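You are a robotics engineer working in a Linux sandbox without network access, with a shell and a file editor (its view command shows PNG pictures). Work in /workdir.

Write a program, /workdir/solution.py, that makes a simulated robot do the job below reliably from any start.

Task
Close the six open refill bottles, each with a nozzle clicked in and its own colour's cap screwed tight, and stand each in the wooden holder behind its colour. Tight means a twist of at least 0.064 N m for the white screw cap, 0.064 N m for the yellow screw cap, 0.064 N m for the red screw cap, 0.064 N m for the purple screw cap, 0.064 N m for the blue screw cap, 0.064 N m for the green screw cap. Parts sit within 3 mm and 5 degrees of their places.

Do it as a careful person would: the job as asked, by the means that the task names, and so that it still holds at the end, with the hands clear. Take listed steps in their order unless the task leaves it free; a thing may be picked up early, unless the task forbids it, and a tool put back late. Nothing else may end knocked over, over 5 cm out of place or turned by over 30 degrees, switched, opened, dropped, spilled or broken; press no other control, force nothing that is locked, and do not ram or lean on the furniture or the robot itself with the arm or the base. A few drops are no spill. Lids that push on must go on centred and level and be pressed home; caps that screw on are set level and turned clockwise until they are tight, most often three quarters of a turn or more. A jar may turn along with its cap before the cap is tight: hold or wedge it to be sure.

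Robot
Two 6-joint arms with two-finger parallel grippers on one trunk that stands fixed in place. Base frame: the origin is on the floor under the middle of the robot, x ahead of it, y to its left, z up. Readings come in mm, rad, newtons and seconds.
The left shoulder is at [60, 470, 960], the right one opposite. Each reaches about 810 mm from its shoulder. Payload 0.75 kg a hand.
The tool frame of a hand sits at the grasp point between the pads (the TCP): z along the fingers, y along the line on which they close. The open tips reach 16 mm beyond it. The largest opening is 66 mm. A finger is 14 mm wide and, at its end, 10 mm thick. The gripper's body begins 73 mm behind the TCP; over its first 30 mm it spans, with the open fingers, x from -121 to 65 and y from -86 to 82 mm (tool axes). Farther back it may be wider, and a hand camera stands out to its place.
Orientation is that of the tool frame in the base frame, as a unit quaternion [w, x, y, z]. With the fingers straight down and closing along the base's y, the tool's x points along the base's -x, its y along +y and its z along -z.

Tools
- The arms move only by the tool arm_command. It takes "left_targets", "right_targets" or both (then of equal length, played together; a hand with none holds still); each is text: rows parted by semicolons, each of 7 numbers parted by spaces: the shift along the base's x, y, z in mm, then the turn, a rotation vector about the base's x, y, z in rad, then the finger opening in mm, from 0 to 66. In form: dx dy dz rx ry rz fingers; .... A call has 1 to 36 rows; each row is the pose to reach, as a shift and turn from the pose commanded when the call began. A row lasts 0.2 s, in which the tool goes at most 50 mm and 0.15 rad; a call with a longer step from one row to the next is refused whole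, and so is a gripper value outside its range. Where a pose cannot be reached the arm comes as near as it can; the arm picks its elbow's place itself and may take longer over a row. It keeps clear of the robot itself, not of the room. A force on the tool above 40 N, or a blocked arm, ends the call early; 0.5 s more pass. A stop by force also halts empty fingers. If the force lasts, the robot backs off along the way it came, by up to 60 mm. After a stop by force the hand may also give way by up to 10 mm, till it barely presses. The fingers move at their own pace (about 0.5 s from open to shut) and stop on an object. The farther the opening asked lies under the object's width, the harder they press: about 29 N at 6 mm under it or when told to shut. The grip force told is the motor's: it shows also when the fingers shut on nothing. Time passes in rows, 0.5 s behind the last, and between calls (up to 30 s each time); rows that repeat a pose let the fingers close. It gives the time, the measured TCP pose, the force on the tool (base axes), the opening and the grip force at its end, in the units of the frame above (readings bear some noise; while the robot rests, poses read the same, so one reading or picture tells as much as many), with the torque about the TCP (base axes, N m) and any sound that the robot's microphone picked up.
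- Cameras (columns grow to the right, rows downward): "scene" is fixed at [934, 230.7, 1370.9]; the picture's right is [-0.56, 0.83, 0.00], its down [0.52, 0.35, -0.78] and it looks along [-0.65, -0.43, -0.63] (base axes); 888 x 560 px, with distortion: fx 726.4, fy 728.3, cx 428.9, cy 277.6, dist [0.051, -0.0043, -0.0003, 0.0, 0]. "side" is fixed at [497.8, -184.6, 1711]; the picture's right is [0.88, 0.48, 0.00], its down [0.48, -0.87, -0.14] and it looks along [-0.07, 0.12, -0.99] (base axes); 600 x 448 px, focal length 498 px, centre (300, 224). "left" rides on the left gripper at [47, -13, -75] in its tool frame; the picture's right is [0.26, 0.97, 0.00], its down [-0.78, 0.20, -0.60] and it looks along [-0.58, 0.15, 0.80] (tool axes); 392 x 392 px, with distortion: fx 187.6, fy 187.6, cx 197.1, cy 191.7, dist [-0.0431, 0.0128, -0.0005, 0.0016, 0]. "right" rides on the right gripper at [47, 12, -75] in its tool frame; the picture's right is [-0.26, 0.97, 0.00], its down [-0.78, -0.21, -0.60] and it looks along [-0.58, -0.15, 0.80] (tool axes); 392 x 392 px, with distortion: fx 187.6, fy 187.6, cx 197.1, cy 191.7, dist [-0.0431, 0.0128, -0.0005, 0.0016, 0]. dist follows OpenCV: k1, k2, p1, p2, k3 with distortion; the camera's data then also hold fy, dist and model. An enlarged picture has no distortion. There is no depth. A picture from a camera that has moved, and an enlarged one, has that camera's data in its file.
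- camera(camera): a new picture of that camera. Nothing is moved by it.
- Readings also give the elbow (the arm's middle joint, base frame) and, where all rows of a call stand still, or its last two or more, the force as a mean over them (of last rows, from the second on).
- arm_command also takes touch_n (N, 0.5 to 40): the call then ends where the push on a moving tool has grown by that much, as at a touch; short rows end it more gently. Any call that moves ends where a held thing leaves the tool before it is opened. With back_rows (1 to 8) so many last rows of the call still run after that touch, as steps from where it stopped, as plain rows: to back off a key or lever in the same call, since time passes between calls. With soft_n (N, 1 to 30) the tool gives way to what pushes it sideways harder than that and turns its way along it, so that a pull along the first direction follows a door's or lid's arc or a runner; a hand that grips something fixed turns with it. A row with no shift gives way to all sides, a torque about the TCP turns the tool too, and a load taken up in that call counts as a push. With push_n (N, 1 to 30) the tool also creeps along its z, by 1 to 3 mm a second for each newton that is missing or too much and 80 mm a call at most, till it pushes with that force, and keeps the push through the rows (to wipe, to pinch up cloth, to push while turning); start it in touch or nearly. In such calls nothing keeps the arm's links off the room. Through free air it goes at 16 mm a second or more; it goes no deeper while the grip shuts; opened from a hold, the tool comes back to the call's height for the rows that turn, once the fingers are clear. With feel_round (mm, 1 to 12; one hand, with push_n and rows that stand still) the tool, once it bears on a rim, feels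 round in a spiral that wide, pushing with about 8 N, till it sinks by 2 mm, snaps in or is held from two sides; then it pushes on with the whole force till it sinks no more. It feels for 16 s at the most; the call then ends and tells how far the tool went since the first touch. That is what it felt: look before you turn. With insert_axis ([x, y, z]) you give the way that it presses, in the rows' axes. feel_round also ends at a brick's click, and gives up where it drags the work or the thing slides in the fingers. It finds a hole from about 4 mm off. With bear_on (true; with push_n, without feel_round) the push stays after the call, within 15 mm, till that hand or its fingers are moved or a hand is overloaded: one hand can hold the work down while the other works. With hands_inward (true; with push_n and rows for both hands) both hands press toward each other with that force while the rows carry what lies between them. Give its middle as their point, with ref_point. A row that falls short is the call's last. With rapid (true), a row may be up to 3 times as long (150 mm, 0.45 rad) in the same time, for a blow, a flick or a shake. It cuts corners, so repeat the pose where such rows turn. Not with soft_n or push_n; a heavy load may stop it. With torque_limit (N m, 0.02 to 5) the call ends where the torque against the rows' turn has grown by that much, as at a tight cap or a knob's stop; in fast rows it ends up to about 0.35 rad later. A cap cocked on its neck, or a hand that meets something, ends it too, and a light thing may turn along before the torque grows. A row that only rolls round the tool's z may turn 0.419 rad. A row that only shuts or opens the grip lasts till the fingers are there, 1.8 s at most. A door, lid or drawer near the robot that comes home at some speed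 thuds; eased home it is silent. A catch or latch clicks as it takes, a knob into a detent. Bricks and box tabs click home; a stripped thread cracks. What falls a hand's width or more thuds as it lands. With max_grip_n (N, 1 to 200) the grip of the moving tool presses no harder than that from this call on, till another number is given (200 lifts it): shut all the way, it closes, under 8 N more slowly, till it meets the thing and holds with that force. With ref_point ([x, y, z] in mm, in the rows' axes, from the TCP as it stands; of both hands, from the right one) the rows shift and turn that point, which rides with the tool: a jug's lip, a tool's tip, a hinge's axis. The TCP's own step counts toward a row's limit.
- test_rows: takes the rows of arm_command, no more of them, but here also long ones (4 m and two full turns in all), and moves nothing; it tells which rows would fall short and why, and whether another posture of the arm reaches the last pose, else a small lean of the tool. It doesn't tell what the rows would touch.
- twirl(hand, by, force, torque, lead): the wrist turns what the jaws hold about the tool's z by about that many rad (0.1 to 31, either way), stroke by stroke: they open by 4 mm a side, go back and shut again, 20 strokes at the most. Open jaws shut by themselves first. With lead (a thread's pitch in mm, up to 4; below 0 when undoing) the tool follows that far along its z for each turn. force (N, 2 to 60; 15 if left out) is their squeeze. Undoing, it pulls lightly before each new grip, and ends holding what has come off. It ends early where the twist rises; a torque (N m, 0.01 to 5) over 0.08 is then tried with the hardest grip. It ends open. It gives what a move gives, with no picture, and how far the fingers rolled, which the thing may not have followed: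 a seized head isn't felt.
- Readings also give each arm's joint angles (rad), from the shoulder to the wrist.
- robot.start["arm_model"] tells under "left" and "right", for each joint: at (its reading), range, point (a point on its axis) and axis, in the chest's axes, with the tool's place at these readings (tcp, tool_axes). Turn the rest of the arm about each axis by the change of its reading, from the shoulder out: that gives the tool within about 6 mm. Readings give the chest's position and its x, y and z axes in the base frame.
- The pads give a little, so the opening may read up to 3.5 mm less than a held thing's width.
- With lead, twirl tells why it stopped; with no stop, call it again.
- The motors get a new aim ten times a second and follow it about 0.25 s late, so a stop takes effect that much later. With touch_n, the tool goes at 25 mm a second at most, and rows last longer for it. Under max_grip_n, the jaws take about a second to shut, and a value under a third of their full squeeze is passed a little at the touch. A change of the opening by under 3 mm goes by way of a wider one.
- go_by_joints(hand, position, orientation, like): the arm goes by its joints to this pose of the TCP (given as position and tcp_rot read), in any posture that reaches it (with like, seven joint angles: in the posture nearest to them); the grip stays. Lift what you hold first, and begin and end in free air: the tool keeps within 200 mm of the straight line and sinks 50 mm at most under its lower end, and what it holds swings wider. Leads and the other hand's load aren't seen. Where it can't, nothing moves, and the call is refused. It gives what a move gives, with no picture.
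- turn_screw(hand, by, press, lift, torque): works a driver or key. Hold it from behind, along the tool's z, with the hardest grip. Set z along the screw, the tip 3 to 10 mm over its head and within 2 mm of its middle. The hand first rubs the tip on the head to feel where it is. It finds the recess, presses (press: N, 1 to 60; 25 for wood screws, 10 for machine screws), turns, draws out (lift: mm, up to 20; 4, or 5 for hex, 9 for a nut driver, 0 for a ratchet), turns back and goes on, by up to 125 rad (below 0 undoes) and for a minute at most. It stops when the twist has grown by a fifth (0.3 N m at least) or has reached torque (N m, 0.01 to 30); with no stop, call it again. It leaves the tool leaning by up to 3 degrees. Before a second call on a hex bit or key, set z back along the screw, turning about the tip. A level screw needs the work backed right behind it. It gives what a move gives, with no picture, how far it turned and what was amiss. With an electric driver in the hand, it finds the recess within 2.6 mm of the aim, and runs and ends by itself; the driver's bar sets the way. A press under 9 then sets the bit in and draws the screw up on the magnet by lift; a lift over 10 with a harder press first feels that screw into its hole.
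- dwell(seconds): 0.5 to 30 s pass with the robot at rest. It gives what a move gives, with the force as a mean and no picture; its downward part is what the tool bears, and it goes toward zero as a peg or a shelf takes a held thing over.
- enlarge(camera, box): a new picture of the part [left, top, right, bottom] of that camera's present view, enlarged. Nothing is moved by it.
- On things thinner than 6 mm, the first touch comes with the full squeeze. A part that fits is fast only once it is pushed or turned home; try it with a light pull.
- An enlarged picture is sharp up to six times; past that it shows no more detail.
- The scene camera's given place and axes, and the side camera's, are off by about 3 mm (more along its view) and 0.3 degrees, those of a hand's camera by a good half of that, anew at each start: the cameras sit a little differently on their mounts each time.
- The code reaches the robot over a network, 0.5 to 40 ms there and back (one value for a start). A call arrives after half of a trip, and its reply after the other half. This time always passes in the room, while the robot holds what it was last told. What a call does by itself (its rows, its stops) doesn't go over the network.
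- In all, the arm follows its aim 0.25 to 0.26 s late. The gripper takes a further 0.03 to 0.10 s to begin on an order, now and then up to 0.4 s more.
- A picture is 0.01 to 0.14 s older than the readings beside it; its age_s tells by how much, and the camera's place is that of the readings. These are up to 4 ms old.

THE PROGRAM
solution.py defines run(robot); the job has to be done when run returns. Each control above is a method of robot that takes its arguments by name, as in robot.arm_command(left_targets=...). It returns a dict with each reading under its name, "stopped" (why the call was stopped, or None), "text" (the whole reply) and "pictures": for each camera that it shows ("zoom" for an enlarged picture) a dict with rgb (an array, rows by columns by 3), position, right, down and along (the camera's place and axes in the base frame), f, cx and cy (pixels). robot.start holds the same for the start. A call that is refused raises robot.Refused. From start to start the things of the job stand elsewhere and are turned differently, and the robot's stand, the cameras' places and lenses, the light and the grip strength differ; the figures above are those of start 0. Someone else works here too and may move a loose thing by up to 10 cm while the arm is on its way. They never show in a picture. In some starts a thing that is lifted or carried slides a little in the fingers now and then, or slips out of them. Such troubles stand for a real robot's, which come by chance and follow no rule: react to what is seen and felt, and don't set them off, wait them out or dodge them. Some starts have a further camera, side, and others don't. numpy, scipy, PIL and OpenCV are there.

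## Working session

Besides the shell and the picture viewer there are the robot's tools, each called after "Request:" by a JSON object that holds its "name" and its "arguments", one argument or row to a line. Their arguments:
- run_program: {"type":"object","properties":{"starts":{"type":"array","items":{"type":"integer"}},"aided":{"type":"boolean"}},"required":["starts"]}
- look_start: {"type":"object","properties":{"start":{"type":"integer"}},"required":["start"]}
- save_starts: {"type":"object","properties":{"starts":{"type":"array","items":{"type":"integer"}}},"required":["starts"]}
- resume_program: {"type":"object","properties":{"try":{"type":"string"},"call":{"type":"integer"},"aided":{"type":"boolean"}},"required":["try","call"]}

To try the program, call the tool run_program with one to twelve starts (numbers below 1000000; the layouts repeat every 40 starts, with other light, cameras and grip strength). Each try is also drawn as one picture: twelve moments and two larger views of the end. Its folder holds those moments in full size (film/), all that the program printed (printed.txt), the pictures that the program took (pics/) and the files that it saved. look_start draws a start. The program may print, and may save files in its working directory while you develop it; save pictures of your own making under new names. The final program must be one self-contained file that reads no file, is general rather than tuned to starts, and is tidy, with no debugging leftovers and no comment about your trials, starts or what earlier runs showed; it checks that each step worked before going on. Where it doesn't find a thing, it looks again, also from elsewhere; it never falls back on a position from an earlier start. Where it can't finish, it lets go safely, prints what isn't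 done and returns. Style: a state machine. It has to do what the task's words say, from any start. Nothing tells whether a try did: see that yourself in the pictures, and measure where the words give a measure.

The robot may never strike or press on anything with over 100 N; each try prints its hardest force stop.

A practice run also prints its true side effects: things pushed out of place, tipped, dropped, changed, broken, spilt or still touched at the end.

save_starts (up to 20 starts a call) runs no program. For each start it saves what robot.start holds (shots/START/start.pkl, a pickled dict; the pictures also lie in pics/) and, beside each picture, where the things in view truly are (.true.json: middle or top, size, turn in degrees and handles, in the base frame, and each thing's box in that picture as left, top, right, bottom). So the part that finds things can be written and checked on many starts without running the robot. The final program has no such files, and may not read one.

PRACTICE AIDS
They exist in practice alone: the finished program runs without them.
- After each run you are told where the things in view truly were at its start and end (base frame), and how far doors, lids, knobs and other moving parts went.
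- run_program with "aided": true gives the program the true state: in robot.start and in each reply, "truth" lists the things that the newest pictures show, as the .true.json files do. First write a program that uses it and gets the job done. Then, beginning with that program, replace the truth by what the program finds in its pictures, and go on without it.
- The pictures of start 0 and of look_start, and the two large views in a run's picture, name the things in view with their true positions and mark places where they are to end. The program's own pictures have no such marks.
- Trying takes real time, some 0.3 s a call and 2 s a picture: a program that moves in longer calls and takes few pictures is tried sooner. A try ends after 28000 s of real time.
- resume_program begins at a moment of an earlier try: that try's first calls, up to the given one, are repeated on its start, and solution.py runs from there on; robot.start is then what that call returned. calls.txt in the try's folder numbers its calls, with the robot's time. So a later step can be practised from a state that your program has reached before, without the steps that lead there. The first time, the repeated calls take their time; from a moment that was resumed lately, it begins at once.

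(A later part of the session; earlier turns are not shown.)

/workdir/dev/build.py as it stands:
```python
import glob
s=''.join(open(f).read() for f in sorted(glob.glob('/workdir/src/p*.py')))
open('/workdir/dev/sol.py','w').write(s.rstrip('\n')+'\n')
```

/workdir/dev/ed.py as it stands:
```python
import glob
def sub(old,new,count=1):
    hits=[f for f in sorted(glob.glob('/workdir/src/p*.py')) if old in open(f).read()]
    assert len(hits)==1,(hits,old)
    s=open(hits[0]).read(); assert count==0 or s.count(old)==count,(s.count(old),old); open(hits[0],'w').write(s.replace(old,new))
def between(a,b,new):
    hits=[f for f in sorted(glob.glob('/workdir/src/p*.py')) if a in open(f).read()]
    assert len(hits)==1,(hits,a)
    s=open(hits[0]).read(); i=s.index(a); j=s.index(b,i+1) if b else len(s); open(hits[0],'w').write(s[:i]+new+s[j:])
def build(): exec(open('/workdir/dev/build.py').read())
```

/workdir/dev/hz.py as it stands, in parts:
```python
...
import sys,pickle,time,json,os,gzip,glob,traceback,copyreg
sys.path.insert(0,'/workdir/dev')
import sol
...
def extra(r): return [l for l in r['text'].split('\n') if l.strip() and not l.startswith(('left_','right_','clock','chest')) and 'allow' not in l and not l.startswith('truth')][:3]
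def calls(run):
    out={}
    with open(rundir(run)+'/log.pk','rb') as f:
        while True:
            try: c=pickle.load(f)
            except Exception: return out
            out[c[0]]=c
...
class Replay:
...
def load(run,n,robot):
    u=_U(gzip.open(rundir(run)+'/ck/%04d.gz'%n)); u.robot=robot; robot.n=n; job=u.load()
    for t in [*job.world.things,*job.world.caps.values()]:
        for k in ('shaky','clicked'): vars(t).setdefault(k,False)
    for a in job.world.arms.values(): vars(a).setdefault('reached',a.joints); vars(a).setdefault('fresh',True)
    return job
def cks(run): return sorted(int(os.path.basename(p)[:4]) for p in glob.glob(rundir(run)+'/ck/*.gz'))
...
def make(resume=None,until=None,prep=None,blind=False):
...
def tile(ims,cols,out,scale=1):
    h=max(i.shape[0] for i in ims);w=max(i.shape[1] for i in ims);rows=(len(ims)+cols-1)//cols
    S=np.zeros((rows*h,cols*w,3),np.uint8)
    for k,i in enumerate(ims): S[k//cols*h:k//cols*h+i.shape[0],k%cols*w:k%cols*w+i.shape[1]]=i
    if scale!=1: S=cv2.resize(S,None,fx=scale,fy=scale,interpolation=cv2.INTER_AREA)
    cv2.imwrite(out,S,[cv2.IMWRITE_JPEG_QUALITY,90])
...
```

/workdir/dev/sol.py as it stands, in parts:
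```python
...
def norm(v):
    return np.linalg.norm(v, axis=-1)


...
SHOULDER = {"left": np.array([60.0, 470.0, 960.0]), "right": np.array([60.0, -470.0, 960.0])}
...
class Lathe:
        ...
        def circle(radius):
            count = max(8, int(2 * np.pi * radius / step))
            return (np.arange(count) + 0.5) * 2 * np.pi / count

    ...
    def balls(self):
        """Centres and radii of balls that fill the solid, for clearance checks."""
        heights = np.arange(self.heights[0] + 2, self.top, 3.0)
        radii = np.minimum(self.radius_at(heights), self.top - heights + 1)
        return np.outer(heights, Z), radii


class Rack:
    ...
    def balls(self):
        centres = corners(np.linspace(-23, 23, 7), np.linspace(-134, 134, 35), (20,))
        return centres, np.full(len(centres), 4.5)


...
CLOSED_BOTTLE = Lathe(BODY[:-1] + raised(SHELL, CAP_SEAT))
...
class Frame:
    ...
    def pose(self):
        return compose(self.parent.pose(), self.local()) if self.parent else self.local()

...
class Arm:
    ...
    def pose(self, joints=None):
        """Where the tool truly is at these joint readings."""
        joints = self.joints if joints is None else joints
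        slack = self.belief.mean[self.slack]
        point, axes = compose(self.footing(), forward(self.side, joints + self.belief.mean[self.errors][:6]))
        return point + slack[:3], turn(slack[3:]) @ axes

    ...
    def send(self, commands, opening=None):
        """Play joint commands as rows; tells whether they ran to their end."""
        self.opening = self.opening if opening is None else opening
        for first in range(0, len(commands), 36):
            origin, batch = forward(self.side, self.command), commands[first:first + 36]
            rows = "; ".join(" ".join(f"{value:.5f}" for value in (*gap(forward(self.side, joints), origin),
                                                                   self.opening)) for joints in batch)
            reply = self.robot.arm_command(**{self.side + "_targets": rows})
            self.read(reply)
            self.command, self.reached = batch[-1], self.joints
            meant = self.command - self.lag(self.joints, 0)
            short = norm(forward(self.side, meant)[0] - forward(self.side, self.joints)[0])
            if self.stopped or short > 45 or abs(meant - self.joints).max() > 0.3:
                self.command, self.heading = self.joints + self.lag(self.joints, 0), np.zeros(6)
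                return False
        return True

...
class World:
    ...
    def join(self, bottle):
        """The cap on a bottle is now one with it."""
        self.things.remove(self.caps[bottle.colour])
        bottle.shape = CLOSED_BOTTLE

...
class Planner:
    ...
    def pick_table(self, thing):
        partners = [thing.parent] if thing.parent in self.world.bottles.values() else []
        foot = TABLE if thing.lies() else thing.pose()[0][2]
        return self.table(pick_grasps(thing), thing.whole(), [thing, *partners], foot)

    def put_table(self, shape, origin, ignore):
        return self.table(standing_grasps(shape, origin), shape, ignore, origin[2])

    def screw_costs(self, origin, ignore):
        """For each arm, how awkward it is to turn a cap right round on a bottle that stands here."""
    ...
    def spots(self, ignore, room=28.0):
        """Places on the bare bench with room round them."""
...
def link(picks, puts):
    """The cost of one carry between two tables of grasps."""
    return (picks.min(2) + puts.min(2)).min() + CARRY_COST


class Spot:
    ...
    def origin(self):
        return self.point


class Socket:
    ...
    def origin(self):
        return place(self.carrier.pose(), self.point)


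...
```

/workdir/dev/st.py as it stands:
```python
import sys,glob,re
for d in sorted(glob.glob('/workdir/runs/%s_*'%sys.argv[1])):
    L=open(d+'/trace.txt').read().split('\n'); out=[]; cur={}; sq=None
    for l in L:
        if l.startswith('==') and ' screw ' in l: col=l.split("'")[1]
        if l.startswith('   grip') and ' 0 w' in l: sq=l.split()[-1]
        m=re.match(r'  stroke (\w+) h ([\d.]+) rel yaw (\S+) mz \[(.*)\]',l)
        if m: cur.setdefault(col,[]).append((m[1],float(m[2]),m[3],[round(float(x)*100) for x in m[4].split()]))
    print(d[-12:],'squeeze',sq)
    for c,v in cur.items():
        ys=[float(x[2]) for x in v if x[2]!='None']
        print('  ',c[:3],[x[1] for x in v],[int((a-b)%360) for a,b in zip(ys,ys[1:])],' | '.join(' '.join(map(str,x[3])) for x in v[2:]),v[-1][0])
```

```bash
cd /workdir; cat src/p3c_views.py; grep -n "" runs/034_start72/trace.txt | grep -v " pic " | tail -70 | cut -c1-200
```

```text
# ---------------------------------------------------------------------------
# Pictures, and the outlines that things make in them.
# ---------------------------------------------------------------------------

HUES = {"red": (5, 22), "yellow": (55, 22), "green": (122, 42), "blue": (213, 26), "purple": (266, 34)}
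COLOURS = (*HUES, "white")
STILL = np.zeros((1, 1, 2))
FINE_FIT, GOOD_FIT, POOR_FIT = 0.58, 0.42, 0.19


def ramp(value, low, high):
    return np.clip((value - low) / (high - low), 0, 1)


def balanced(rgb):
    """The picture without the cast that its grey parts show."""
    top = rgb.max(2)
    grey = rgb[(rgb.min(2) > 0.62 * top) & (top > 40) & (top < 200)]
    if len(grey) < 100:
        return rgb
    cast = np.median(grey / grey.mean(1, keepdims=True), 0)
    return np.clip(rgb * cast ** (ramp(rgb.min(2, keepdims=True), 170, 250) - 1), 0, 255).astype(np.float32)


def tint(rgb, colour):
    """How much each pixel is of a colour, from 0 to 1."""
    hue, saturation, value = cv2.split(cv2.cvtColor(rgb / 255, cv2.COLOR_RGB2HSV))
    if colour == "white":
        coloured = np.max([tint(rgb, other) for other in HUES], 0)
        return (1 - coloured) * ramp(saturation, 0.36, 0.22) * ramp(value, 0.12, 0.25)
    middle, width = HUES[colour]
    depth = ramp(saturation + 0.15 * ramp(value, 0.85, 1) * (colour == "yellow"), 0.22, 0.4)
    return ramp(abs((hue - middle + 180) % 360 - 180), width, 0.6 * width) * depth * ramp(value, 0.05, 0.15)


def grain(rgb):
    """The direction of the edges, as a vector of twice its angle and of a length under 1."""
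    across, down = (cv2.Sobel(rgb, -1, 1 - k, k) / 8 for k in (0, 1))
    uu, vv, uv = (across ** 2).sum(2), (down ** 2).sum(2), (across * down).sum(2)
    return cv2.GaussianBlur(np.dstack([uu - vv, 2 * uv]) / (uu + vv + 40)[..., None], (0, 0), 0.6)


def sample(image, pixels):
    return cv2.remap(image, pixels.astype(np.float32), None, cv2.INTER_LINEAR)


def lattice(reach, step):
    """A square grid of plane offsets."""
    run = np.arange(-int(reach / step), int(reach / step) + 1) * step
    return np.dstack(np.meshgrid(run, run))


class View:
    """A picture with its camera."""

    def __init__(self, picture, camera):
        self.camera, self.rgb = camera, np.ascontiguousarray(picture["rgb"])
        self.size = np.array(self.rgb.shape[1::-1])
        self.focal = np.array([picture["f"], picture.get("fy", picture["f"])], float)
        self.centre = np.array([picture["cx"], picture["cy"]], float) - 0.5
        self.lens = np.array(picture.get("dist", np.zeros(5)), float)
        self.smooth = cv2.GaussianBlur(self.rgb.astype(np.float32), (0, 0), 0.7)
        self.layers = {}
        self.aim()

    def aim(self):
        self.eye, self.axes = self.camera.pose()

    def pixels(self, points):
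        local = (points - self.eye) @ self.axes
        depth = np.maximum(local[..., 2], 1.0)
        u, v = local[..., 0] / depth, local[..., 1] / depth
        if self.lens.any():
            k1, k2, p1, p2, k3 = self.lens
            r2 = np.minimum(u * u + v * v, 3)
            gain = 1 + r2 * (k1 + r2 * (k2 + r2 * k3))
            u, v = (u * gain + 2 * p1 * u * v + p2 * (r2 + 2 * u * u),
                    v * gain + p1 * (r2 + 2 * v * v) + 2 * p2 * u * v)
        return np.stack([u, v], -1) * self.focal + self.centre

    def scale(self, point):
        """Pixels to a millimetre at a point."""
        return self.focal[0] / max((point - self.eye) @ self.axes[:, 2], 1.0)

    def contains(self, pixels, margin=3):
        return ((pixels > margin) & (pixels < self.size - 1 - margin)).all(-1)

    def layer(self, name, shrink):
        """The picture at a smaller size: as it is ("rgb"), its "grain", or the tint of a colour."""
        if (name, shrink) not in self.layers:
            if name == "rgb":
                small = cv2.resize(self.rgb.astype(np.float32), None, None, 1 / shrink, 1 / shrink, cv2.INTER_AREA)
                image = balanced(cv2.GaussianBlur(small, (0, 0), 0.6))
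            else:
                rgb = self.layer("rgb", shrink)
                image = grain(rgb) if name == "grain" else tint(rgb, name)
            self.layers[name, shrink] = image
        return self.layers[name, shrink]

    def probe(self, name, pixels, scale):
        """A layer's values at pixels, made as coarse as suits things of this scale."""
        shrink = 1.5 ** max(0, round(np.log(scale / 1.3) / np.log(1.5)))
        return sample(self.layer(name, shrink), (pixels + 0.5) / shrink - 0.5)

    def edges(self, pixels, normals, reach):
        """Offset and strength of the likeliest edge along each normal."""
        steps = np.arange(-np.ceil(reach) - 1.5, np.ceil(reach) + 1.6, 0.5)
        line = sample(self.smooth, np.clip(pixels[:, None] + normals[:, None] * steps[:, None], 0, self.size - 1))
        contrast, steps = norm(line[:, 4:] - line[:, :-4]), steps[2:-2]
        before, here, after = contrast[:, :-2], contrast[:, 1:-1], contrast[:, 2:]
        peak = (here >= after) & (here > before)
        best = np.argmax(np.sqrt(here) * peak * np.exp(-0.5 * (steps[1:-1] / reach) ** 2), 1)
        before, here, after, peak = (a[np.arange(len(best)), best] for a in (before, here, after, peak))
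        nudge = 0.25 * (before - after) / np.minimum(before - 2 * here + after, -1e-6)
        return steps[1:-1][best] + nudge * peak, here * peak


class Outline:
    """The visible part of the outline that a shape at a pose has in a view."""

    def __init__(self, view, shape, colour, pose, screens=(), step=2.0):
        self.view, self.shape, self.colour, self.pose = view, shape, colour, pose
        self.scale = view.scale(place(pose, shape.middle))
        points, tangents, normals = shape.outline(place(invert(pose), view.eye), step)
        world = place(pose, points)
        pixels = view.pixels(world)
        seen = view.contains(pixels)
        for screen, at, margin in screens:
            if seen.any():
                back = invert(at)
                seen[seen] = ~screen.hides(place(back, world[seen]), place(back, view.eye), margin)
        self.share, self.points, self.world, self.spots = seen.mean(), points[seen], world[seen], pixels[seen]
        run = unit(self.motion(tangents[seen] @ pose[1].T))
        across = run[:, ::-1] * [1, -1]
        outward = (self.motion(normals[seen] @ pose[1].T) * across).sum(1)
        self.normals = across * np.where(outward < 0, -1, 1)[:, None]
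        self.rates = np.stack([self.motion(axis) for axis in np.eye(3)], -1)

    def motion(self, direction):
        """How fast the points move in the picture as they move along a direction."""
        return (self.view.pixels(self.world + 0.05 * direction) - self.spots) / 0.05

    def likeness(self, colour, offsets=STILL):
        """How surely the inside is of a colour, for each row of pixel offsets."""
        inside = self.spots + offsets - self.normals * max(2.2 * self.scale, 1.8)
        share = self.view.probe(colour, inside, self.scale).mean(1)
        return ramp(share, 0.55, 0.85) if colour == "white" else ramp(share, 0.05, 0.3)

    def scores(self, offsets=STILL):
        """How well the outline suits edges and colour, for each row of pixel offsets."""
        (u, v), field = self.normals.T, self.view.probe("grain", self.spots + offsets, self.scale)
        edges = field.reshape(len(field), -1) @ np.c_[u * u - v * v, 2 * u * v].ravel().astype(np.float32) / len(u)
        return edges * self.likeness(self.colour, offsets) if self.colour else edges

    def level_scores(self, shifts):
        """The scores for level shifts of the shape."""
        return self.scores(np.tensordot(shifts, self.rates[..., :2], (1, 2)))

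    def slide(self, reach):
        """The best score, and its pose, within a level shift of this reach."""
        shifts = lattice(reach, 0.75).reshape(-1, 2)
        scores = self.level_scores(shifts)
        return scores.max(), shifted(self.pose, np.r_[shifts[scores.argmax()], 0])


class Trace(Outline):
    """A thing's outline, tied to the filter's state."""

    def __init__(self, view, thing, screens):
        step = max(0.8, 2.5 / view.scale(thing.middle()))
        super().__init__(view, thing.shape, None if thing.held() else thing.colour, thing.pose(), screens, step)
        self.thing, self.screens, self.coarse = thing, screens, max(1.0, self.scale / 3)
        rates = np.einsum("ni,nij->nj", self.normals, self.rates)
        self.rows = np.c_[rates, np.cross(self.world - self.pose[0], rates)]
        self.slope = thing.slope() - carried(view.camera.slope(), self.pose[0] - view.eye)

    def pixels(self):
        return self.view.pixels(place(self.thing.pose(), self.points))

    def agreement(self, matched):
        """How much of the outline is matched: in all, and across the direction in which it is least."""
        share, normals, prior = matched.mean(), self.normals, 4 * np.eye(2)
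        ratio = np.linalg.solve(normals.T @ normals + prior, normals[matched].T @ normals[matched] + share * prior)
        return np.sqrt(share * abs(np.linalg.eigvals(ratio)).min())

    def slid(self):
        """The pose between the pads that suits the edges best, if a held thing has slid or swung far."""
        tool, (point, axes), shaky = self.thing.parent.pose(), self.thing.local(), self.thing.shaky
        ways = np.array([np.cross(Y, axes[:, 2]) * shaky, axes[:, 2]])
        shifts, found = lattice(4, 1).reshape(-1, 2) @ ways, []
        for angle, run in itertools.product(np.arange(-4, 5) * 3.5 / self.shape.extent if shaky else (0,),
                                            range(0, int(self.shape.extent), 8)):
            pose = compose((np.zeros(3), turn(Y * angle)), (point - axes[:, 2] * run, axes))
            outline = Outline(self.view, self.shape, None, compose(tool, pose), self.screens)
            if outline.share > 0.5 * self.share and len(outline.points) > 15:
                scores = outline.scores(np.tensordot(shifts @ tool[1].T, outline.rates, (1, 2)))
                found.append((scores.max() - 0.05 * abs(angle), shifted(pose, shifts[scores.argmax()])))
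        pose = max(found, key=lambda entry: entry[0], default=(0, (point, axes)))[1]
        return pose if norm(gap(pose, (point, axes)) / spread(3, 0.1)) > 1 else None

    def strayed(self, fit):
        """May an outline that fits this badly belong a few millimetres off?"""
        if fit > FINE_FIT or self.share < 0.3 or len(self.points) < 20:
            return False
        shifts = lattice(7 * self.scale, self.coarse).reshape(-1, 1, 2)
        scores = self.scores(shifts + self.pixels() - self.spots)
        here = scores[norm(shifts[:, 0]) < 1.5 * self.coarse].max()
        return scores.max() > max(0.3, here + 0.1 * (fit > GOOD_FIT) - 0.01)

    def doubt(self, cov):
        """Standard deviation of the outline's place in the picture, in pixels."""
        local = self.slope @ cov @ self.slope.T
        return np.sqrt(np.einsum("ni,ij,nj->n", self.rows, local, self.rows).max())

    def evidence(self, offsets, weights, blur):
        """Information on the filter's state from outline offsets that share errors of pose and size."""
        rows = np.c_[self.rows, np.full(len(offsets), self.scale)]
        matrix, vector = rows.T @ (rows * weights[:, None]), rows.T @ (weights * offsets)
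        shared = 0.08 + blur / self.scale
        damp = np.linalg.inv(np.eye(7) + matrix * np.r_[spread(shared, 0.003), shared] ** 2)
        return self.slope.T @ (damp @ matrix)[:6, :6] @ self.slope, self.slope.T @ (damp @ vector)[:6]


124:   peer yC:[-0.3 4.1 0.1]t0/0 local [ 0.06 -0.04 59.82] [-0.31 -0.  ]
125:   settle 528 [ 0.13 -0.58 -1.36] [ 0.02  0.16 -0.15] fz 0.4
126:   grip 529 0 w 13.1 33.3
127:   bear 530 F 14.0 off [ 0.03 -0.23 -0.26] lean 0.1 f [ 0.5  0.  10. ] mz 0.0 w 13.1 q5 -2.74
128:   bear 531 F 14.0 off [-0.07 -0.23 -0.45] lean 0.1 f [ 1.5 -1.8 14.3] mz 0.0 w 13.1 q5 -2.74
129:   bear 532 F 14.0 off [-0.01 -0.14 -0.67] lean 0.4 f [-3.3  2.4 13. ] mz 0.03 w 13.1 q5 -2.21
130:   bear 533 F 14.0 off [-0.08  0.12 -0.97] lean 0.4 f [-2.3  0.9 11.7] mz 0.04 w 13.0 q5 -1.68
131:   bear 534 F 14.0 off [ 0.39  0.06 -1.43] lean 0.5 f [-1.   1.1 13.5] mz 0.03 w 13.0 q5 -1.15
132:   bear 535 F 14.0 off [ 0.32 -0.4  -1.76] lean 0.3 f [-0.6 -0.3 13.8] mz 0.0 w 13.0 q5 -0.62
133:   bear 536 F 14.0 off [-0.06 -0.28 -2.02] lean 0.5 f [ 1.8 -1.8 14.5] mz 0.01 w 13.0 q5 -0.09
134:   bear 537 F 14.0 off [-0.32 -0.29 -2.29] lean 0.4 f [ 2.4 -2.4 14.2] mz 0.01 w 13.0 q5 0.44
135:   bear 538 F 14.0 off [-0.4  -0.27 -2.5 ] lean 0.4 f [ 0.3 -2.  11.4] mz -0.02 w 13.0 q5 0.97
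136:   bear 539 F 14.0 off [-0.84  0.12 -2.81] lean 0.4 f [ 1.3 -2.7 14.6] mz -0.01 w 13.0 q5 1.51
137:   bear 540 F 14.0 off [-1.    0.4  -3.07] lean 0.2 f [-0.7  0.6 13.4] mz -0.01 w 13.0 q5 2.04
138:   bear 541 F 14.0 off [-0.82  0.72 -3.31] lean 0.2 f [-0.3 -0.8 12.4] mz 0.0 w 13.0 q5 2.57
139:   bear 542 F 0 off [-0.67  0.46 -3.06] lean 0.1 f [-2.9  3.1  4.4] mz -0.01 w 13.0 q5 2.57
140:   bear 543 F 0 off [-0.45  0.46 -2.93] lean 0.2 f [-4.3  3.7  1.5] mz 0.03 w 13.0 q5 2.57
141:   grip 544 34.0 w 33.9 0.2
144:   peer yC:[-0.2 4.2 -0.5]t0/0 yB:[-0.1 4.1 0.1]t0/0 local [-0.03 -0.07 57.47] [ 0.29 -0.1 ]
145:  stroke False h 57.47 rel yaw 170.0 mz [ 0.03  0.04  0.03  0.    0.01  0.01 -0.02 -0.01 -0.01  0.  ]
146:== 547 plan_screwing ('yellow', 'screw') t=757 real=315 cpu=26
147:== 547 screw ('yellow', 'screw') t=757 real=315 cpu=26
148:  take yellow cap left at [446.  66. 807.] tilt 0 q [-0.77  0.83  0.95 -0.07  1.37 -2.74] cost 0.3
152:   peer yC:[-0.1 4.2 -0.6]t0/0 local [ 0.   -0.1  57.54] [ 0.08 -0.07]
153:   settle 556 [ 0.21 -0.54  0.07] [-0.13 -0.04 -0.04] fz 1.0
155:   peer yC:[-0.1 4.2 -0.6]t0/0 local [ 0.   -0.1  57.54] [ 0.06 -0.11]
156:   settle 557 [ 0.29 -0.47  0.03] [-0.16 -0.03 -0.04] fz 1.0
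157:   grip 558 0 w 12.8 33.2
158:   bear 559 F 14.0 off [-0.36 -0.5   0.  ] lean 0.2 f [-1.5  2.   9.4] mz -0.01 w 12.8 q5 -2.74
159:   bear 560 F 14.0 off [-0.47 -0.3  -0.07] lean 0.3 f [ 1.8 -2.8 14.7] mz 0.04 w 12.8 q5 -2.74
160:   bear 561 F 14.0 off [-0.36  0.12 -0.14] lean 0.3 f [-1.4  2.2 11.1] mz 0.05 w 12.8 q5 -2.22
161:   bear 562 F 14.0 off [ 0.22 -0.12 -0.42] lean 0.3 f [-0.7  0.7 14. ] mz 0.0 w 12.8 q5 -1.69
162:   bear 563 F 14.0 off [ 0.47 -0.4  -0.59] lean 0.3 f [ 1.9 -1.2 13.6] mz 0.0 w 12.8 q5 -1.16
163:   bear 564 F 28.0 off [ 0.2   0.05 -2.29] lean 0.4 f [ 3.3 -4.  21.2] mz -0.02 w 12.9 q5 -1.15
164:   bear 565 F 28.0 off [-0.92  0.37 -5.37] lean 0.4 f [ 5.8 -5.5 23.4] mz -0.03 w 12.8 q5 -1.15
165:   bear 566 F 28.0 off [-0.73  0.88 -5.64] lean 0.3 f [-1.2 -0.2 23.6] mz 0.09 w 12.7 q5 -0.63
166:   grip 568 0 w 12.7 32.9
167:   grip 569 34.0 w 33.9 0.0
168:PRINT Trouble: the left arm was stopped: it fell short.
169:== 569 recover ('yellow', 'screw') t=785 real=368 cpu=28
170:PRINT Trouble: the left arm was stopped: it fell short.
171:== 570 recover ('yellow', 'screw') t=786 real=369 cpu=28
172:== 571 plan_screwing ('yellow', 'screw') t=787 real=370 cpu=28
173:== 571 screw ('yellow', 'screw') t=787 real=370 cpu=28
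174:  take yellow cap left at [446.  66. 806.] tilt 0 q [-0.77  0.84  0.95 -0.07  1.37 -2.74] cost 0.3
178:   peer yC:[-0.0 3.4 -0.6]t0/1 local [ 0.02 -0.05 56.59] [-0.52  0.06]
179:   settle 579 [ 0.09  0.87 -1.99] [0.13 0.24 0.05] fz -0.5
181:   peer yC:[-0.0 3.4 -0.6]t0/0 local [ 0.01 -0.03 56.6 ] [-0.48  0.01]
182:   settle 582 [ 0.08  0.62 -1.06] [-0.07 -0.05  0.07] fz -1.5
183:   grip 583 0 w 12.8 33.1
184:   bear 584 F 28.0 off [-0.94  0.57 -0.71] lean 0.2 f [ 3.7 -5.  10.9] mz -0.02 w 12.8 q5 -2.74
185:   bear 585 F 28.0 off [-1.62  1.51 -0.93] lean 0.3 f [ 3.3 -3.6 19.7] mz -0.01 w 12.8 q5 -2.74
186:   grip 587 0 w 12.8 32.6
187:   grip 588 34.0 w 34.5 0.2
188:PRINT Trouble: the left arm was stopped: it fell short.
189:== 588 recover ('yellow', 'screw') t=806 real=402 cpu=29
190:PRINT Trouble: the left arm was stopped: it fell short.
191:== 589 recover ('yellow', 'screw') t=807 real=404 cpu=29
192:== 590 plan_screwing ('yellow', 'screw') t=808 real=405 cpu=29
193:== 590 screw ('yellow', 'screw') t=808 real=405 cpu=29
194:  take yellow cap left at [444.  69. 806.] tilt 0 q [-0.77  0.82  0.97 -0.07  1.36 -2.74] cost 0.3
198:   peer yC:[0.1 3.5 -0.6]t0/0 local [-0.04 -0.04 56.59] [-0.24  0.23]
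199:   settle 597 [-1.24  0.78  0.84] [0.1  0.06 0.07] fz 0.7
201:   peer yC:[0.1 3.5 -0.7]t0/0 local [-0.04 -0.04 56.62] [-0.24  0.1 ]
202:   settle 606 [-0.39 -2.15 -1.39] [-0.23 -0.12  0.08] fz 0.9
203:   grip 607 0 w 12.5 33.2
204:   grip 609 0 w 12.6 33.0
205:   grip 610 34.0 w 33.7 0.0
206:PRINT Trouble: the left arm was stopped: it fell short.
207:END 610 real=433 cpu=31
```

```bash
cd /workdir; grep -h "   ! " runs/03[1-4]_*/trace.txt | sed 's/^   ! [0-9]* //' | sed 's/[0-9.]\+/N/g' | sort | uniq -c | sort -rn | head -20; cd dev; python3 -c "
from hz import *
c=calls('034_72')
for k in (566,567,568,569,570):
    r=c[k][3]; print(k,c[k][1],c[k][2].get('left_targets','')[:150]); print('   ',r['left_position'],r['left_force'],r['stopped'],extra(r))
print(c[567][3]['text'])
"
```

```text
    325 None ['stops so far: N, the hardest at N N']
     65 None ['heard: snap']
     12 stopped in row N (right hand): the force on the tool passed its limit at N N (the readings are from after the stop); the commanded pose is now the measured one ['stops so far: N, the hardest at N N', 'stopped in row N (right hand): the force on the tool passed its limit at N N (the readings are from after the stop); the commanded pose is now the measured one']
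566 arm_command -0.14123 0.30177 -1.00026 -0.01131 0.00262 -0.13192 0.00000; -0.28393 0.60471 -1.99973 -0.02287 0.00542 -0.26381 0.00000; -0.42811 0.90882 -2.99841 -0
    [445.0, 74.0, 848.9] [-1.2, -0.2, 23.6] None []
567 arm_command -0.16962 0.22047 -0.95520 -0.01251 0.00305 -0.13181 0.00000; -0.34051 0.44206 -1.90984 -0.02523 0.00626 -0.26360 0.00000; -0.51266 0.66478 -2.86389 -0
    [444.1, 75.2, 848.9] [-3.0, 1.2, 25.8] None []
568 arm_command 0.00000 0.00000 0.00000 0.00000 0.00000 0.00000 0.00000
    [444.1, 75.3, 848.9] [-1.8, 2.1, 24.9] None []
569 arm_command 0.00000 0.00000 0.00000 0.00000 0.00000 0.00000 34.00000
    [434.9, 84.5, 813.8] [1.7, -1.4, 0.5] None []
570 arm_command -0.79500 0.56405 36.20765 -0.01416 -0.01350 -0.00408 34.00000; -3.15895 2.73039 61.48068 -0.01452 -0.01326 -0.00843 34.00000; -5.52795 4.97794 86.7282
    [427.8, 92.2, 882.1] [0.0, 0.1, -1.8] None []
clock: 783.8
left_position: [444.1, 75.2, 848.9]
left_tcp_rot: [-0.026, 0.322, 0.946, -0.023]
left_force: [-3.0, 1.2, 25.8]
left_moment: [-0.26, -0.25, 0.13]
left_grip_width: 12.7
left_grasp_force: 32.7
left_joint angles: [0.775, 0.845, 0.0, 0.951, 0.066, 1.375, 0.105]
left_elbow: [249.0, 283.5, 1114.7]
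right_position: [288.2, -469.5, 1010.3]
right_tcp_rot: [-0.002, -0.021, 1.0, 0.002]
right_force: [0.2, 0.5, -0.5]
right_moment: [-0.05, 0.01, 0.0]
right_grip_width: 44.3
right_grasp_force: 0.2
right_joint angles: [-0.002, -0.417, 0.0, 2.149, 0.003, 1.415, -0.044]
right_elbow: [-6.1, -469.2, 1259.4]
left joints allow a turn about the tool's z of: [3.142, -2.967]
chest position: [-0.2, -0.3, 960.0]
chest axes: [[1.0, 0.0, 0.0003], [0.0, 1.0, 0.0001], [-0.0003, -0.0001, 1.0]]
```

```bash
cd /workdir; cat > /tmp/e.py <<'E'
import sys; sys.path.insert(0,'/workdir/dev')
from ed import *
sub("if self.stopped or short > 45 or abs(meant - self.joints).max() > 0.3:","if self.stopped or short > 45 + 2 * norm(self.force) or abs(meant - self.joints).max() > 0.3:")
build()
E
python3 /tmp/e.py; cat > solution.py <<'E'
import sys; sys.path.insert(0,'/workdir/dev')
from hz import *
run=make(resume=('031_72',404),until=lambda job: job.robot.n>760 or job.failures.total()>6)
E
```

```text
(no output)
```

Request:
{"name": "resume_program", "arguments": {
  "try": "031_start72",
  "call": 404,
  "aided": true
}}

```text
start 72: the program ran to its end; ended at 997 s after 364 calls; force stops 0; side effects: none; picture: runs/035_start72/film.png
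truly, at the start (base frame, mm): wooden bottle holder middle [524.0, -22.0, 762.0], turned -88.0 degrees; white refill bottle middle [427.0, -132.0, 785.0], turned -89.0 degrees; yellow refill bottle middle [442.0, 64.0, 785.0], turned -71.0 degrees; red refill bottle middle [440.0, -261.0, 785.0], turned -81.0 degrees; purple refill bottle middle [447.0, 1.0, 785.0], turned -87.0 degrees; blue refill bottle middle [454.0, -196.0, 785.0], turned -129.0 degrees; green refill bottle middle [458.0, -54.0, 785.0], turned -87.0 degrees; dropper nozzle middle [508.0, -231.0, 770.0], turned -94.0 degrees; white screw cap middle [376.0, 12.0, 770.0], turned 24.0 degrees; dropper nozzle middle [506.0, -265.0, 770.0], turned -94.0 degrees; yellow screw cap middle [403.0, -209.0, 770.0], turned -99.0 degrees; dropper nozzle middle [457.0, -299.0, 756.0], turned -68.0 degrees; red screw cap middle [396.0, 98.0, 770.0], turned -89.0 degrees; dropper nozzle middle [542.0, -233.0, 770.0], turned -94.0 degrees; purple screw cap middle [370.0, -266.0, 770.0], turned -98.0 degrees; dropper nozzle middle [540.0, -267.0, 770.0], turned -94.0 degrees
truly, at the end (base frame, mm): wooden bottle holder middle [524.0, -22.0, 762.0], turned -88.0 degrees; white refill bottle middle [427.0, -134.0, 785.0], turned -89.0 degrees; yellow refill bottle middle [526.0, 46.0, 791.0], turned 157.0 degrees; red refill bottle middle [529.0, 1.0, 791.0], turned -41.0 degrees; purple refill bottle middle [498.0, 217.0, 785.0], turned -74.0 degrees; blue refill bottle middle [451.0, -199.0, 785.0], turned -136.0 degrees; green refill bottle middle [458.0, -54.0, 785.0], turned -87.0 degrees; white screw cap middle [376.0, 12.0, 770.0], turned 24.0 degrees; dropper nozzle middle [526.0, 46.0, 833.0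], turned -56.0 degrees; yellow screw cap middle [526.0, 46.0, 832.0], turned -159.0 degrees; dropper nozzle middle [458.0, -54.0, 827.0], turned -10.0 degrees; red screw cap middle [529.0, 1.0, 832.0], turned 151.0 degrees; dropper nozzle middle [427.0, -134.0, 827.0], turned -106.0 degrees; purple screw cap middle [370.0, -266.0, 770.0], turned -98.0 degrees; dropper nozzle middle [451.0, -199.0, 827.0], turned -109.0 degrees; blue screw cap middle [451.0, -199.0, 827.0], turned -58.0 degrees
639 Trouble: there is no way to carry the purple cap to its place.
710 Trouble: there is no way to carry the purple cap to its place.
```

```bash
cd /workdir; python3 dev/st.py 035; grep -v " pic \|settle\|bear\|peer\|grip" runs/035_start72/trace.txt | cut -c1-170 | sed -n 1,140p
```

```text
/035_start72 squeeze 32.6
   yel [59.93, 57.55, 56.5] [299, 127] 3 -1 2 8 14 14 12 8 True
   blu [59.56, 57.38] [298]  False
CAMS ['zoom']
== 404 plan_nozzle ('green', 'nozzle') t=597 real=0 cpu=1
== 404 take ('green', 'nozzle') t=597 real=0 cpu=1
  take nozzle right at [ 472. -306.  758.] tilt 34 q [ 0.62  0.51  2.13 -1.39  0.46 -1.05] cost 2.7
== 422 deliver ('green', 'nozzle') t=614 real=24 cpu=2
  put nozzle to green bottle [458. -57. 812.]
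   sink 437 6.9 True [1.44 1.56 6.17] f [-1.3 -2.9  4.2]
   ! 441 None ['heard: snap']
== 447 plan_cap ('yellow', 'cap') t=641 real=86 cpu=10
== 447 take ('yellow', 'cap') t=641 real=87 cpu=11
  take yellow cap right at [ 404. -212.  750.] tilt 24 q [ 0.8   0.52  1.96 -0.72  0.56  1.58] cost 1.2
== 460 deliver ('yellow', 'cap') t=654 real=107 cpu=13
  put yellow cap to yellow bottle [443.  63. 812.]
   sink 474 7.0 False [1.62 1.94 7.68] f [-3.7 -5.6  2.7]
   sink 476 7.0 False [1.52 0.87 7.48] f [-0.6 -0.4  2.5]
   sink 478 7.0 True [0.64 0.72 5.21] f [ 4.   6.1 -0.8]
   sink 479 2.8 True [ 0.03  0.24 -0.42] f [-3.  -4.9  3.3]
== 483 plan_screwing ('yellow', 'screw') t=679 real=158 cpu=16
== 483 screw ('yellow', 'screw') t=679 real=158 cpu=16
  take yellow cap left at [442.  62. 812.] tilt 0 q [-0.78  0.83  0.93 -0.06  1.39 -2.75] cost 0.3
  stroke False h 59.93 rel yaw 110.0 mz [ 0.   -0.01 -0.01 -0.02  0.   -0.01  0.05  0.04  0.02 -0.01]
== 513 plan_screwing ('yellow', 'screw') t=715 real=230 cpu=20
== 513 screw ('yellow', 'screw') t=715 real=230 cpu=20
  take yellow cap left at [442.  64. 810.] tilt 0 q [-0.78  0.82  0.96 -0.07  1.37 -2.75] cost 0.3
  stroke False h 57.55 rel yaw 171.0 mz [ 0.    0.02  0.04  0.03  0.01 -0.01  0.04  0.04  0.04 -0.01]
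== 545 plan_screwing ('yellow', 'screw') t=754 real=299 cpu=23
== 545 screw ('yellow', 'screw') t=754 real=299 cpu=24
  take yellow cap left at [443.  64. 807.] tilt 0 q [-0.78  0.83  0.95 -0.07  1.37 -2.75] cost 0.3
  stroke True h 56.50 rel yaw 44.0 mz [ 0.03 -0.01  0.02  0.08  0.14  0.14  0.12  0.08]
== 574 plan_shelving ('yellow', 'shelve') t=790 real=359 cpu=27
== 574 take ('yellow', 'shelve') t=790 real=359 cpu=27
  take yellow bottle left at [445.  66. 750.] tilt 24 q [-0.74  0.62  1.5  -0.27  0.64  0.37] cost 0.4
== 589 deliver ('yellow', 'shelve') t=806 real=379 cpu=29
  put yellow bottle to holder [527.  42. 756.]
   sink 604 15.0 True [-0.98 -0.05  9.94] f [ 1.8 -0.5  0.9]
   sink 605 2.5 True [-0.84 -0.43  0.03] f [0.1 1.4 2.8]
== 609 plan_cap ('purple', 'cap') t=821 real=425 cpu=34
== 609 take ('purple', 'cap') t=821 real=426 cpu=35
  take purple bottle left at [447.   0. 750.] tilt 16 q [-0.8   0.9   0.94 -0.26  1.09  0.66] cost 0.2
== 622 deliver ('purple', 'cap') t=833 real=444 cpu=37
  put purple bottle to None [496. 216. 750.]
   sink 633 2.5 True [-0.44 -0.92 -0.6 ] f [-0.9 -0.3  4.9]
   sink 634 -4.0 False [ 1.8  -2.67 -0.7 ] f [-4.5  2.2 13.3]
== 639 plan_cap ('purple', 'cap') t=847 real=478 cpu=40
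PRINT Trouble: there is no way to carry the purple cap to its place.
== 639 recover ('purple', 'cap') t=847 real=478 cpu=41
== 640 plan_cap ('blue', 'cap') t=849 real=480 cpu=41
== 640 take ('blue', 'cap') t=849 real=481 cpu=43
  take blue cap right at [403. -51. 750.] tilt 8 q [ 0.93  0.93  1.07 -0.14  1.19  1.79] cost 0.3
== 650 deliver ('blue', 'cap') t=862 real=496 cpu=44
  put blue cap to blue bottle [ 453. -201.  812.]
   sink 664 7.0 False [ 1.52 -0.08  7.85] f [-3.5 -2.7  8.4]
   sink 668 7.0 False [3.21 1.95 9.71] f [-0.4 -0.3 10.3]
   sink 670 7.0 False [2.44 1.   9.38] f [-1.1  0.6 10.6]
   sink 672 7.0 False [1.82 1.99 9.21] f [-4.1 -3.5 14.2]
   sink 678 7.0 False [3.02 0.33 9.65] f [-0.3 -0.1  9.4]
   sink 682 7.0 False [2.98 0.78 9.48] f [-0.4 -0.2  7.3]
   sink 684 7.0 False [3.03 1.21 9.46] f [-1.9 -1.2 10.9]
   sink 687 7.0 False [2.16 0.9  8.  ] f [-1.6 -1.5 11.4]
   sink 692 7.0 False [2.72 1.77 9.64] f [-1.9 -2.7 14. ]
   sink 695 7.0 False [1.95 1.67 9.18] f [-2.7 -3.3 12.1]
   sink 698 7.0 False [4.   1.6  9.43] f [-3.7 -2.3 11.6]
   sink 700 7.0 False [2.46 1.54 9.41] f [-3.7 -2.2 11.7]
   sink 705 7.0 True [-2.03 -1.09  1.3 ] f [-1.6  0.   0. ]
   sink 706 2.8 True [-0.01  0.23  0.36] f [-3.  -2.3  0.2]
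== 710 plan_cap ('purple', 'cap') t=930 real=630 cpu=54
PRINT Trouble: there is no way to carry the purple cap to its place.
== 710 recover ('purple', 'cap') t=930 real=630 cpu=54
== 711 plan_screwing ('blue', 'screw') t=932 real=632 cpu=54
== 711 screw ('blue', 'screw') t=932 real=632 cpu=54
  take blue cap right at [ 453. -201.  812.] tilt 0 q [ 0.6   0.55  1.46  0.    1.14 -2.58] cost 0.2
  stroke False h 59.56 rel yaw 16.0 mz [0.04 0.04 0.01 0.03 0.05 0.02 0.03 0.03 0.02 0.04]
== 738 plan_screwing ('blue', 'screw') t=960 real=688 cpu=57
== 738 screw ('blue', 'screw') t=960 real=688 cpu=57
  take blue cap right at [ 452. -202.  809.] tilt 0 q [ 0.6   0.56  1.47  0.    1.13 -2.58] cost 0.2
  stroke False h 57.38 rel yaw 78.0 mz [0.04 0.04 0.07 0.06 0.03 0.02 0.02 0.06 0.04 0.01]
END 768 real=737 cpu=60
```

View /workdir/runs/035_start72/film.png

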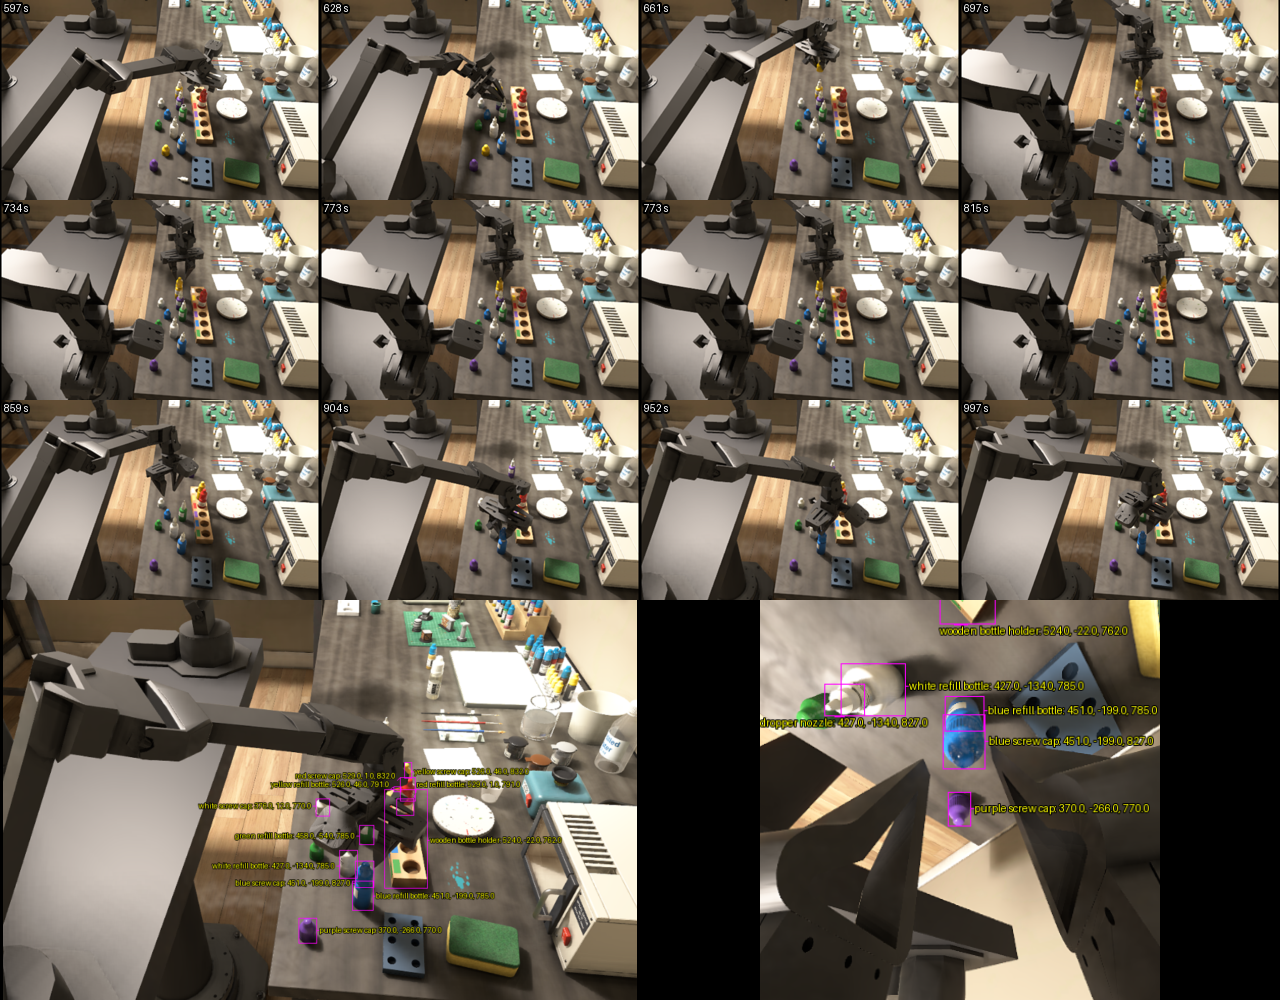

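```bash
cd /workdir; awk '/^== 650/,/^== 710/' runs/035_start72/trace.txt | cut -c1-190; cd dev; cat > /tmp/w.py <<'E'
import sys; sys.path.insert(0,'/workdir/dev')
from hz import *
job=load('035_72',609,Replay('035_72'))
P,W=job.planner,job.world
b,c=W.bottles['purple'],W.caps['purple']
picks,cp=P.pick_table(b),P.pick_table(c)
print('cap picks',cp.min((1,2)), 'bottle picks',picks.min((1,2)))
sh=P.put_table(CLOSED_BOTTLE,job.holes['purple'].origin(),[b,c]); print(sh.min((1,2)))
for s in [b.pose()[0]]+P.spots([b]):
    here=P.put_table(CLOSED_BOTTLE,s,[b])
    print(s,P.screw_costs(s,[b]),np.array([link(here,sh),link(cp,here),link(picks,here)]))
print(P.spots([c]))
E
python3 /tmp/w.py
```

```text
== 650 deliver ('blue', 'cap') t=862 real=496 cpu=44
  put blue cap to blue bottle [ 453. -201.  812.]
    pic 652 right f355 gB76 bB67~ gC84 bC91
    pic 654 right f188 bB78 wB76 gC74 bC73 wC68~
    pic 656 scene f1910 H89~ bB74 wB77 gC67 bC79~ pC82 wC60~
   settle 657 [-0.98 -1.1  -0.2 ] [-0.32  0.36 -0.1 ] fz 0.7
    pic 659 right f333 H66~ bB84 wB80~ bC71
    pic 659 scene f3369 H82~ bB83 wB81~ gC61 bC67~
   peer bC:[-0.2 4.2 0.2]t1/0 bB:[-0.3 3.1 0.1]t0/0 local [ 5.7  -0.01 18.5 ] [-7.4  -0.06]
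   settle 661 [-0.19  0.23 -0.64] [ 0.37  0.19 -0.22] fz 0.6
    pic 663 right f303 H65~ bB95~ wB86~ bC68
    pic 663 scene f3407 bB92 wB74~ gC57 bC69~
   peer bC:[-1.0 4.1 0.0]t0/1 bB:[-0.3 3.1 0.1]t0/0 local [ 5.73  0.02 18.4 ] [-7.18 -0.03]
   settle 663 [-0.3   0.07 -0.54] [ 0.57  0.05 -0.  ] fz 0.6
   sink 664 7.0 False [ 1.52 -0.08  7.85] f [-3.5 -2.7  8.4]
   settle 667 [-0.14 -0.64  0.27] [ 0.08 -0.    0.11] fz 1.1
   sink 668 7.0 False [3.21 1.95 9.71] f [-0.4 -0.3 10.3]
   settle 669 [-0.04 -0.1  -1.08] [-0.32  0.32 -0.  ] fz -1.1
   sink 670 7.0 False [2.44 1.   9.38] f [-1.1  0.6 10.6]
   settle 671 [ 0.05 -0.6  -0.3 ] [ 0.   -0.24 -0.  ] fz -2.2
   sink 672 7.0 False [1.82 1.99 9.21] f [-4.1 -3.5 14.2]
    pic 675 right f303 H69~ bB86~ wB87~ bC64
    pic 675 scene f3407 bB93 wB73~ gC60 bC64~
   peer bC:[-0.4 4.3 0.4]t1/0 bB:[-0.5 4.0 0.1]t0/0 local [ 5.75  0.02 18.36] [-7.12 -0.02]
   settle 677 [-0.17  0.9  -0.31] [ 0.19 -0.04  0.06] fz 1.0
   sink 678 7.0 False [3.02 0.33 9.65] f [-0.3 -0.1  9.4]
   settle 681 [ 0.62 -0.59 -0.89] [-0.27 -0.14  0.11] fz 1.5
   sink 682 7.0 False [2.98 0.78 9.48] f [-0.4 -0.2  7.3]
   settle 683 [-0.42 -0.49 -0.91] [ 0.    0.37 -0.  ] fz -2.0
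   sink 684 7.0 False [3.03 1.21 9.46] f [-1.9 -1.2 10.9]
   settle 686 [ 0.32 -0.3   0.6 ] [-0.12 -0.22 -0.22] fz -1.3
   sink 687 7.0 False [2.16 0.9  8.  ] f [-1.6 -1.5 11.4]
    pic 690 right f301 H68~ bB89~ wB85~ bC66
    pic 690 right f301 H58~ bB84~ wB85~ bC22
    pic 690 scene f3425 bB94 wB74~ gC59 bC64~
   peer bC:[-0.9 4.3 -0.1]t1/1 bB:[-0.6 3.9 0.1]t0/0 local [ 5.76  0.03 18.34] [-7.1  -0.03]
   settle 691 [0.15 0.43 0.24] [ 0.26  0.08 -0.  ] fz -1.4
   sink 692 7.0 False [2.72 1.77 9.64] f [-1.9 -2.7 14. ]
   settle 694 [ 0.28 -0.29  0.99] [-0.01 -0.05 -0.  ] fz -1.6
   sink 695 7.0 False [1.95 1.67 9.18] f [-2.7 -3.3 12.1]
   settle 697 [-0.61 -0.04 -0.59] [-0.14  0.08 -0.03] fz -2.3
   sink 698 7.0 False [4.   1.6  9.43] f [-3.7 -2.3 11.6]
   settle 699 [ 0.45 -0.41 -1.04] [ 0.23 -0.08 -0.  ] fz -1.3
   sink 700 7.0 False [2.46 1.54 9.41] f [-3.7 -2.2 11.7]
    pic 703 right f301 H61~ bB91~ wB87~ bC68
    pic 703 scene f3425 bB91 wB75~ gC60 bC64~
   peer bC:[-0.9 4.1 0.3]t1/0 bB:[-0.9 3.7 0.1]t0/0 local [ 5.78  0.03 18.3 ] [-7.07 -0.01]
   settle 704 [-0.1  -0.14 -1.08] [-0.17  0.16  0.01] fz -1.6
   sink 705 7.0 True [-2.03 -1.09  1.3 ] f [-1.6  0.   0. ]
   sink 706 2.8 True [-0.01  0.23  0.36] f [-3.  -2.3  0.2]
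   grip 707 44.0 w 43.8 0.2
    pic 710 right f461 H80~ bB92~ wB86~ bC88
    pic 710 scene f4209 bB98~ wB90~ gC55 bC85
   peer bC:[-0.1 3.3 -0.1]t0/0 local [ 0.07 -0.07 62.05] [-0.08  0.28]
== 710 plan_cap ('purple', 'cap') t=930 real=630 cpu=54
cap picks [ inf 0.01] bottle picks [0.19 0.18]
[ inf 0.41]
[447.42   0.34 749.89] [inf inf] [3.28 3.03 2.85]
[430. 194. 750.] [0.24  inf] [ inf  inf 2.87]
[474. 194. 750.] [0.22  inf] [ inf  inf 2.88]
[518. 194. 750.] [0.37  inf] [ inf  inf 2.88]
[496. 216. 750.] [0.21  inf] [ inf  inf 2.88]
[array([430., 194., 750.]), array([474., 194., 750.]), array([518., 194., 750.]), array([496., 216., 750.])]
```

```bash
cd /workdir; cat > dev/dabs.py <<'E'
import sys,glob,re,collections
tot=collections.defaultdict(list)
for d in sorted(glob.glob('/workdir/runs/%s_*'%sys.argv[1])):
    cur=None; out=collections.defaultdict(list)
    for l in open(d+'/trace.txt'):
        m=re.match(r'  put (?:\w+ )?(\w+) to (\S+)',l)
        if m: cur=m[1]+('' if m[2]!='None' else '-bench'); out[cur].append(0); first=None
        m=re.match(r'   sink \d+ (\S+)',l)
        if m and cur:
            first=first or m[1]
            out[cur][-1]+=m[1]==first
    print(d[-8:],' '.join('%s %s'%(k,''.join(str(min(x,9)) for x in v)) for k,v in sorted(out.items())))
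E
python3 dev/dabs.py 031; cat > /tmp/w.py <<'E'
import sys; sys.path.insert(0,'/workdir/dev')
from hz import *
def bench(job,ignore=()):
    P,W=job.planner,job.world
    bare=(P.bare>0)&(P.bare>=0.7*P.shown)
    im=np.zeros((*bare.shape,3),np.uint8); im[P.shown>0]=(0,0,110); im[bare]=(110,110,110)
    def px(p): return (int((p[1]+520)/2),int((p[0]-200)/2))
    c,r=P.balls()
    for p,q in zip(c,r): cv2.circle(im,px(p),int(q/2),(200,120,0),-1)
    cv2.polylines(im,[np.array([px(p) for p in P.marks])],True,(0,255,255))
    for s in P.spots(ignore): cv2.circle(im,px(s),2,(0,255,0),-1)
    for s in SHOULDER.values(): cv2.circle(im,px(s),287,(255,255,255),1)
    return im[::-1,::-1][60:]
if __name__=='__main__':
    ims=[]
    for r in sys.argv[1:]:
        k=cks(r); ims.append(bench(load(r,k[2],Replay(r))))
    tile(ims,3,'/workdir/view/a.jpg')
E
cp /tmp/w.py dev/bench.py; python3 dev/bench.py 031_42 031_44 031_45 031_46 031_47 031_56 031_57 031_58 031_61 031_65 031_72 031_76
```

```text
_start42 bottle 111111 cap 123312 nozzle 111111
_start44 bottle 111211 bottle-bench 11 cap 334994 nozzle 111111
_start45 nozzle 211180
_start46 bottle 122111 bottle-bench 1 cap 245621 nozzle 1112111
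_start47 bottle 1101191 bottle-bench 1 cap 481112 nozzle 112111
_start56 bottle 25112 cap 94593 nozzle 1111003
_start57 bottle 01 cap 91 nozzle 11111
_start58 nozzle 10
_start61 bottle 11133 bottle-bench 111 cap 11221 nozzle 11181110 nozzle-bench 1
_start65 bottle 111111 cap 914122 nozzle 1101111
_start72 bottle 2 bottle-bench 1 cap 332 nozzle 11111
_start76 bottle 11111 cap 112135 nozzle 111121
```

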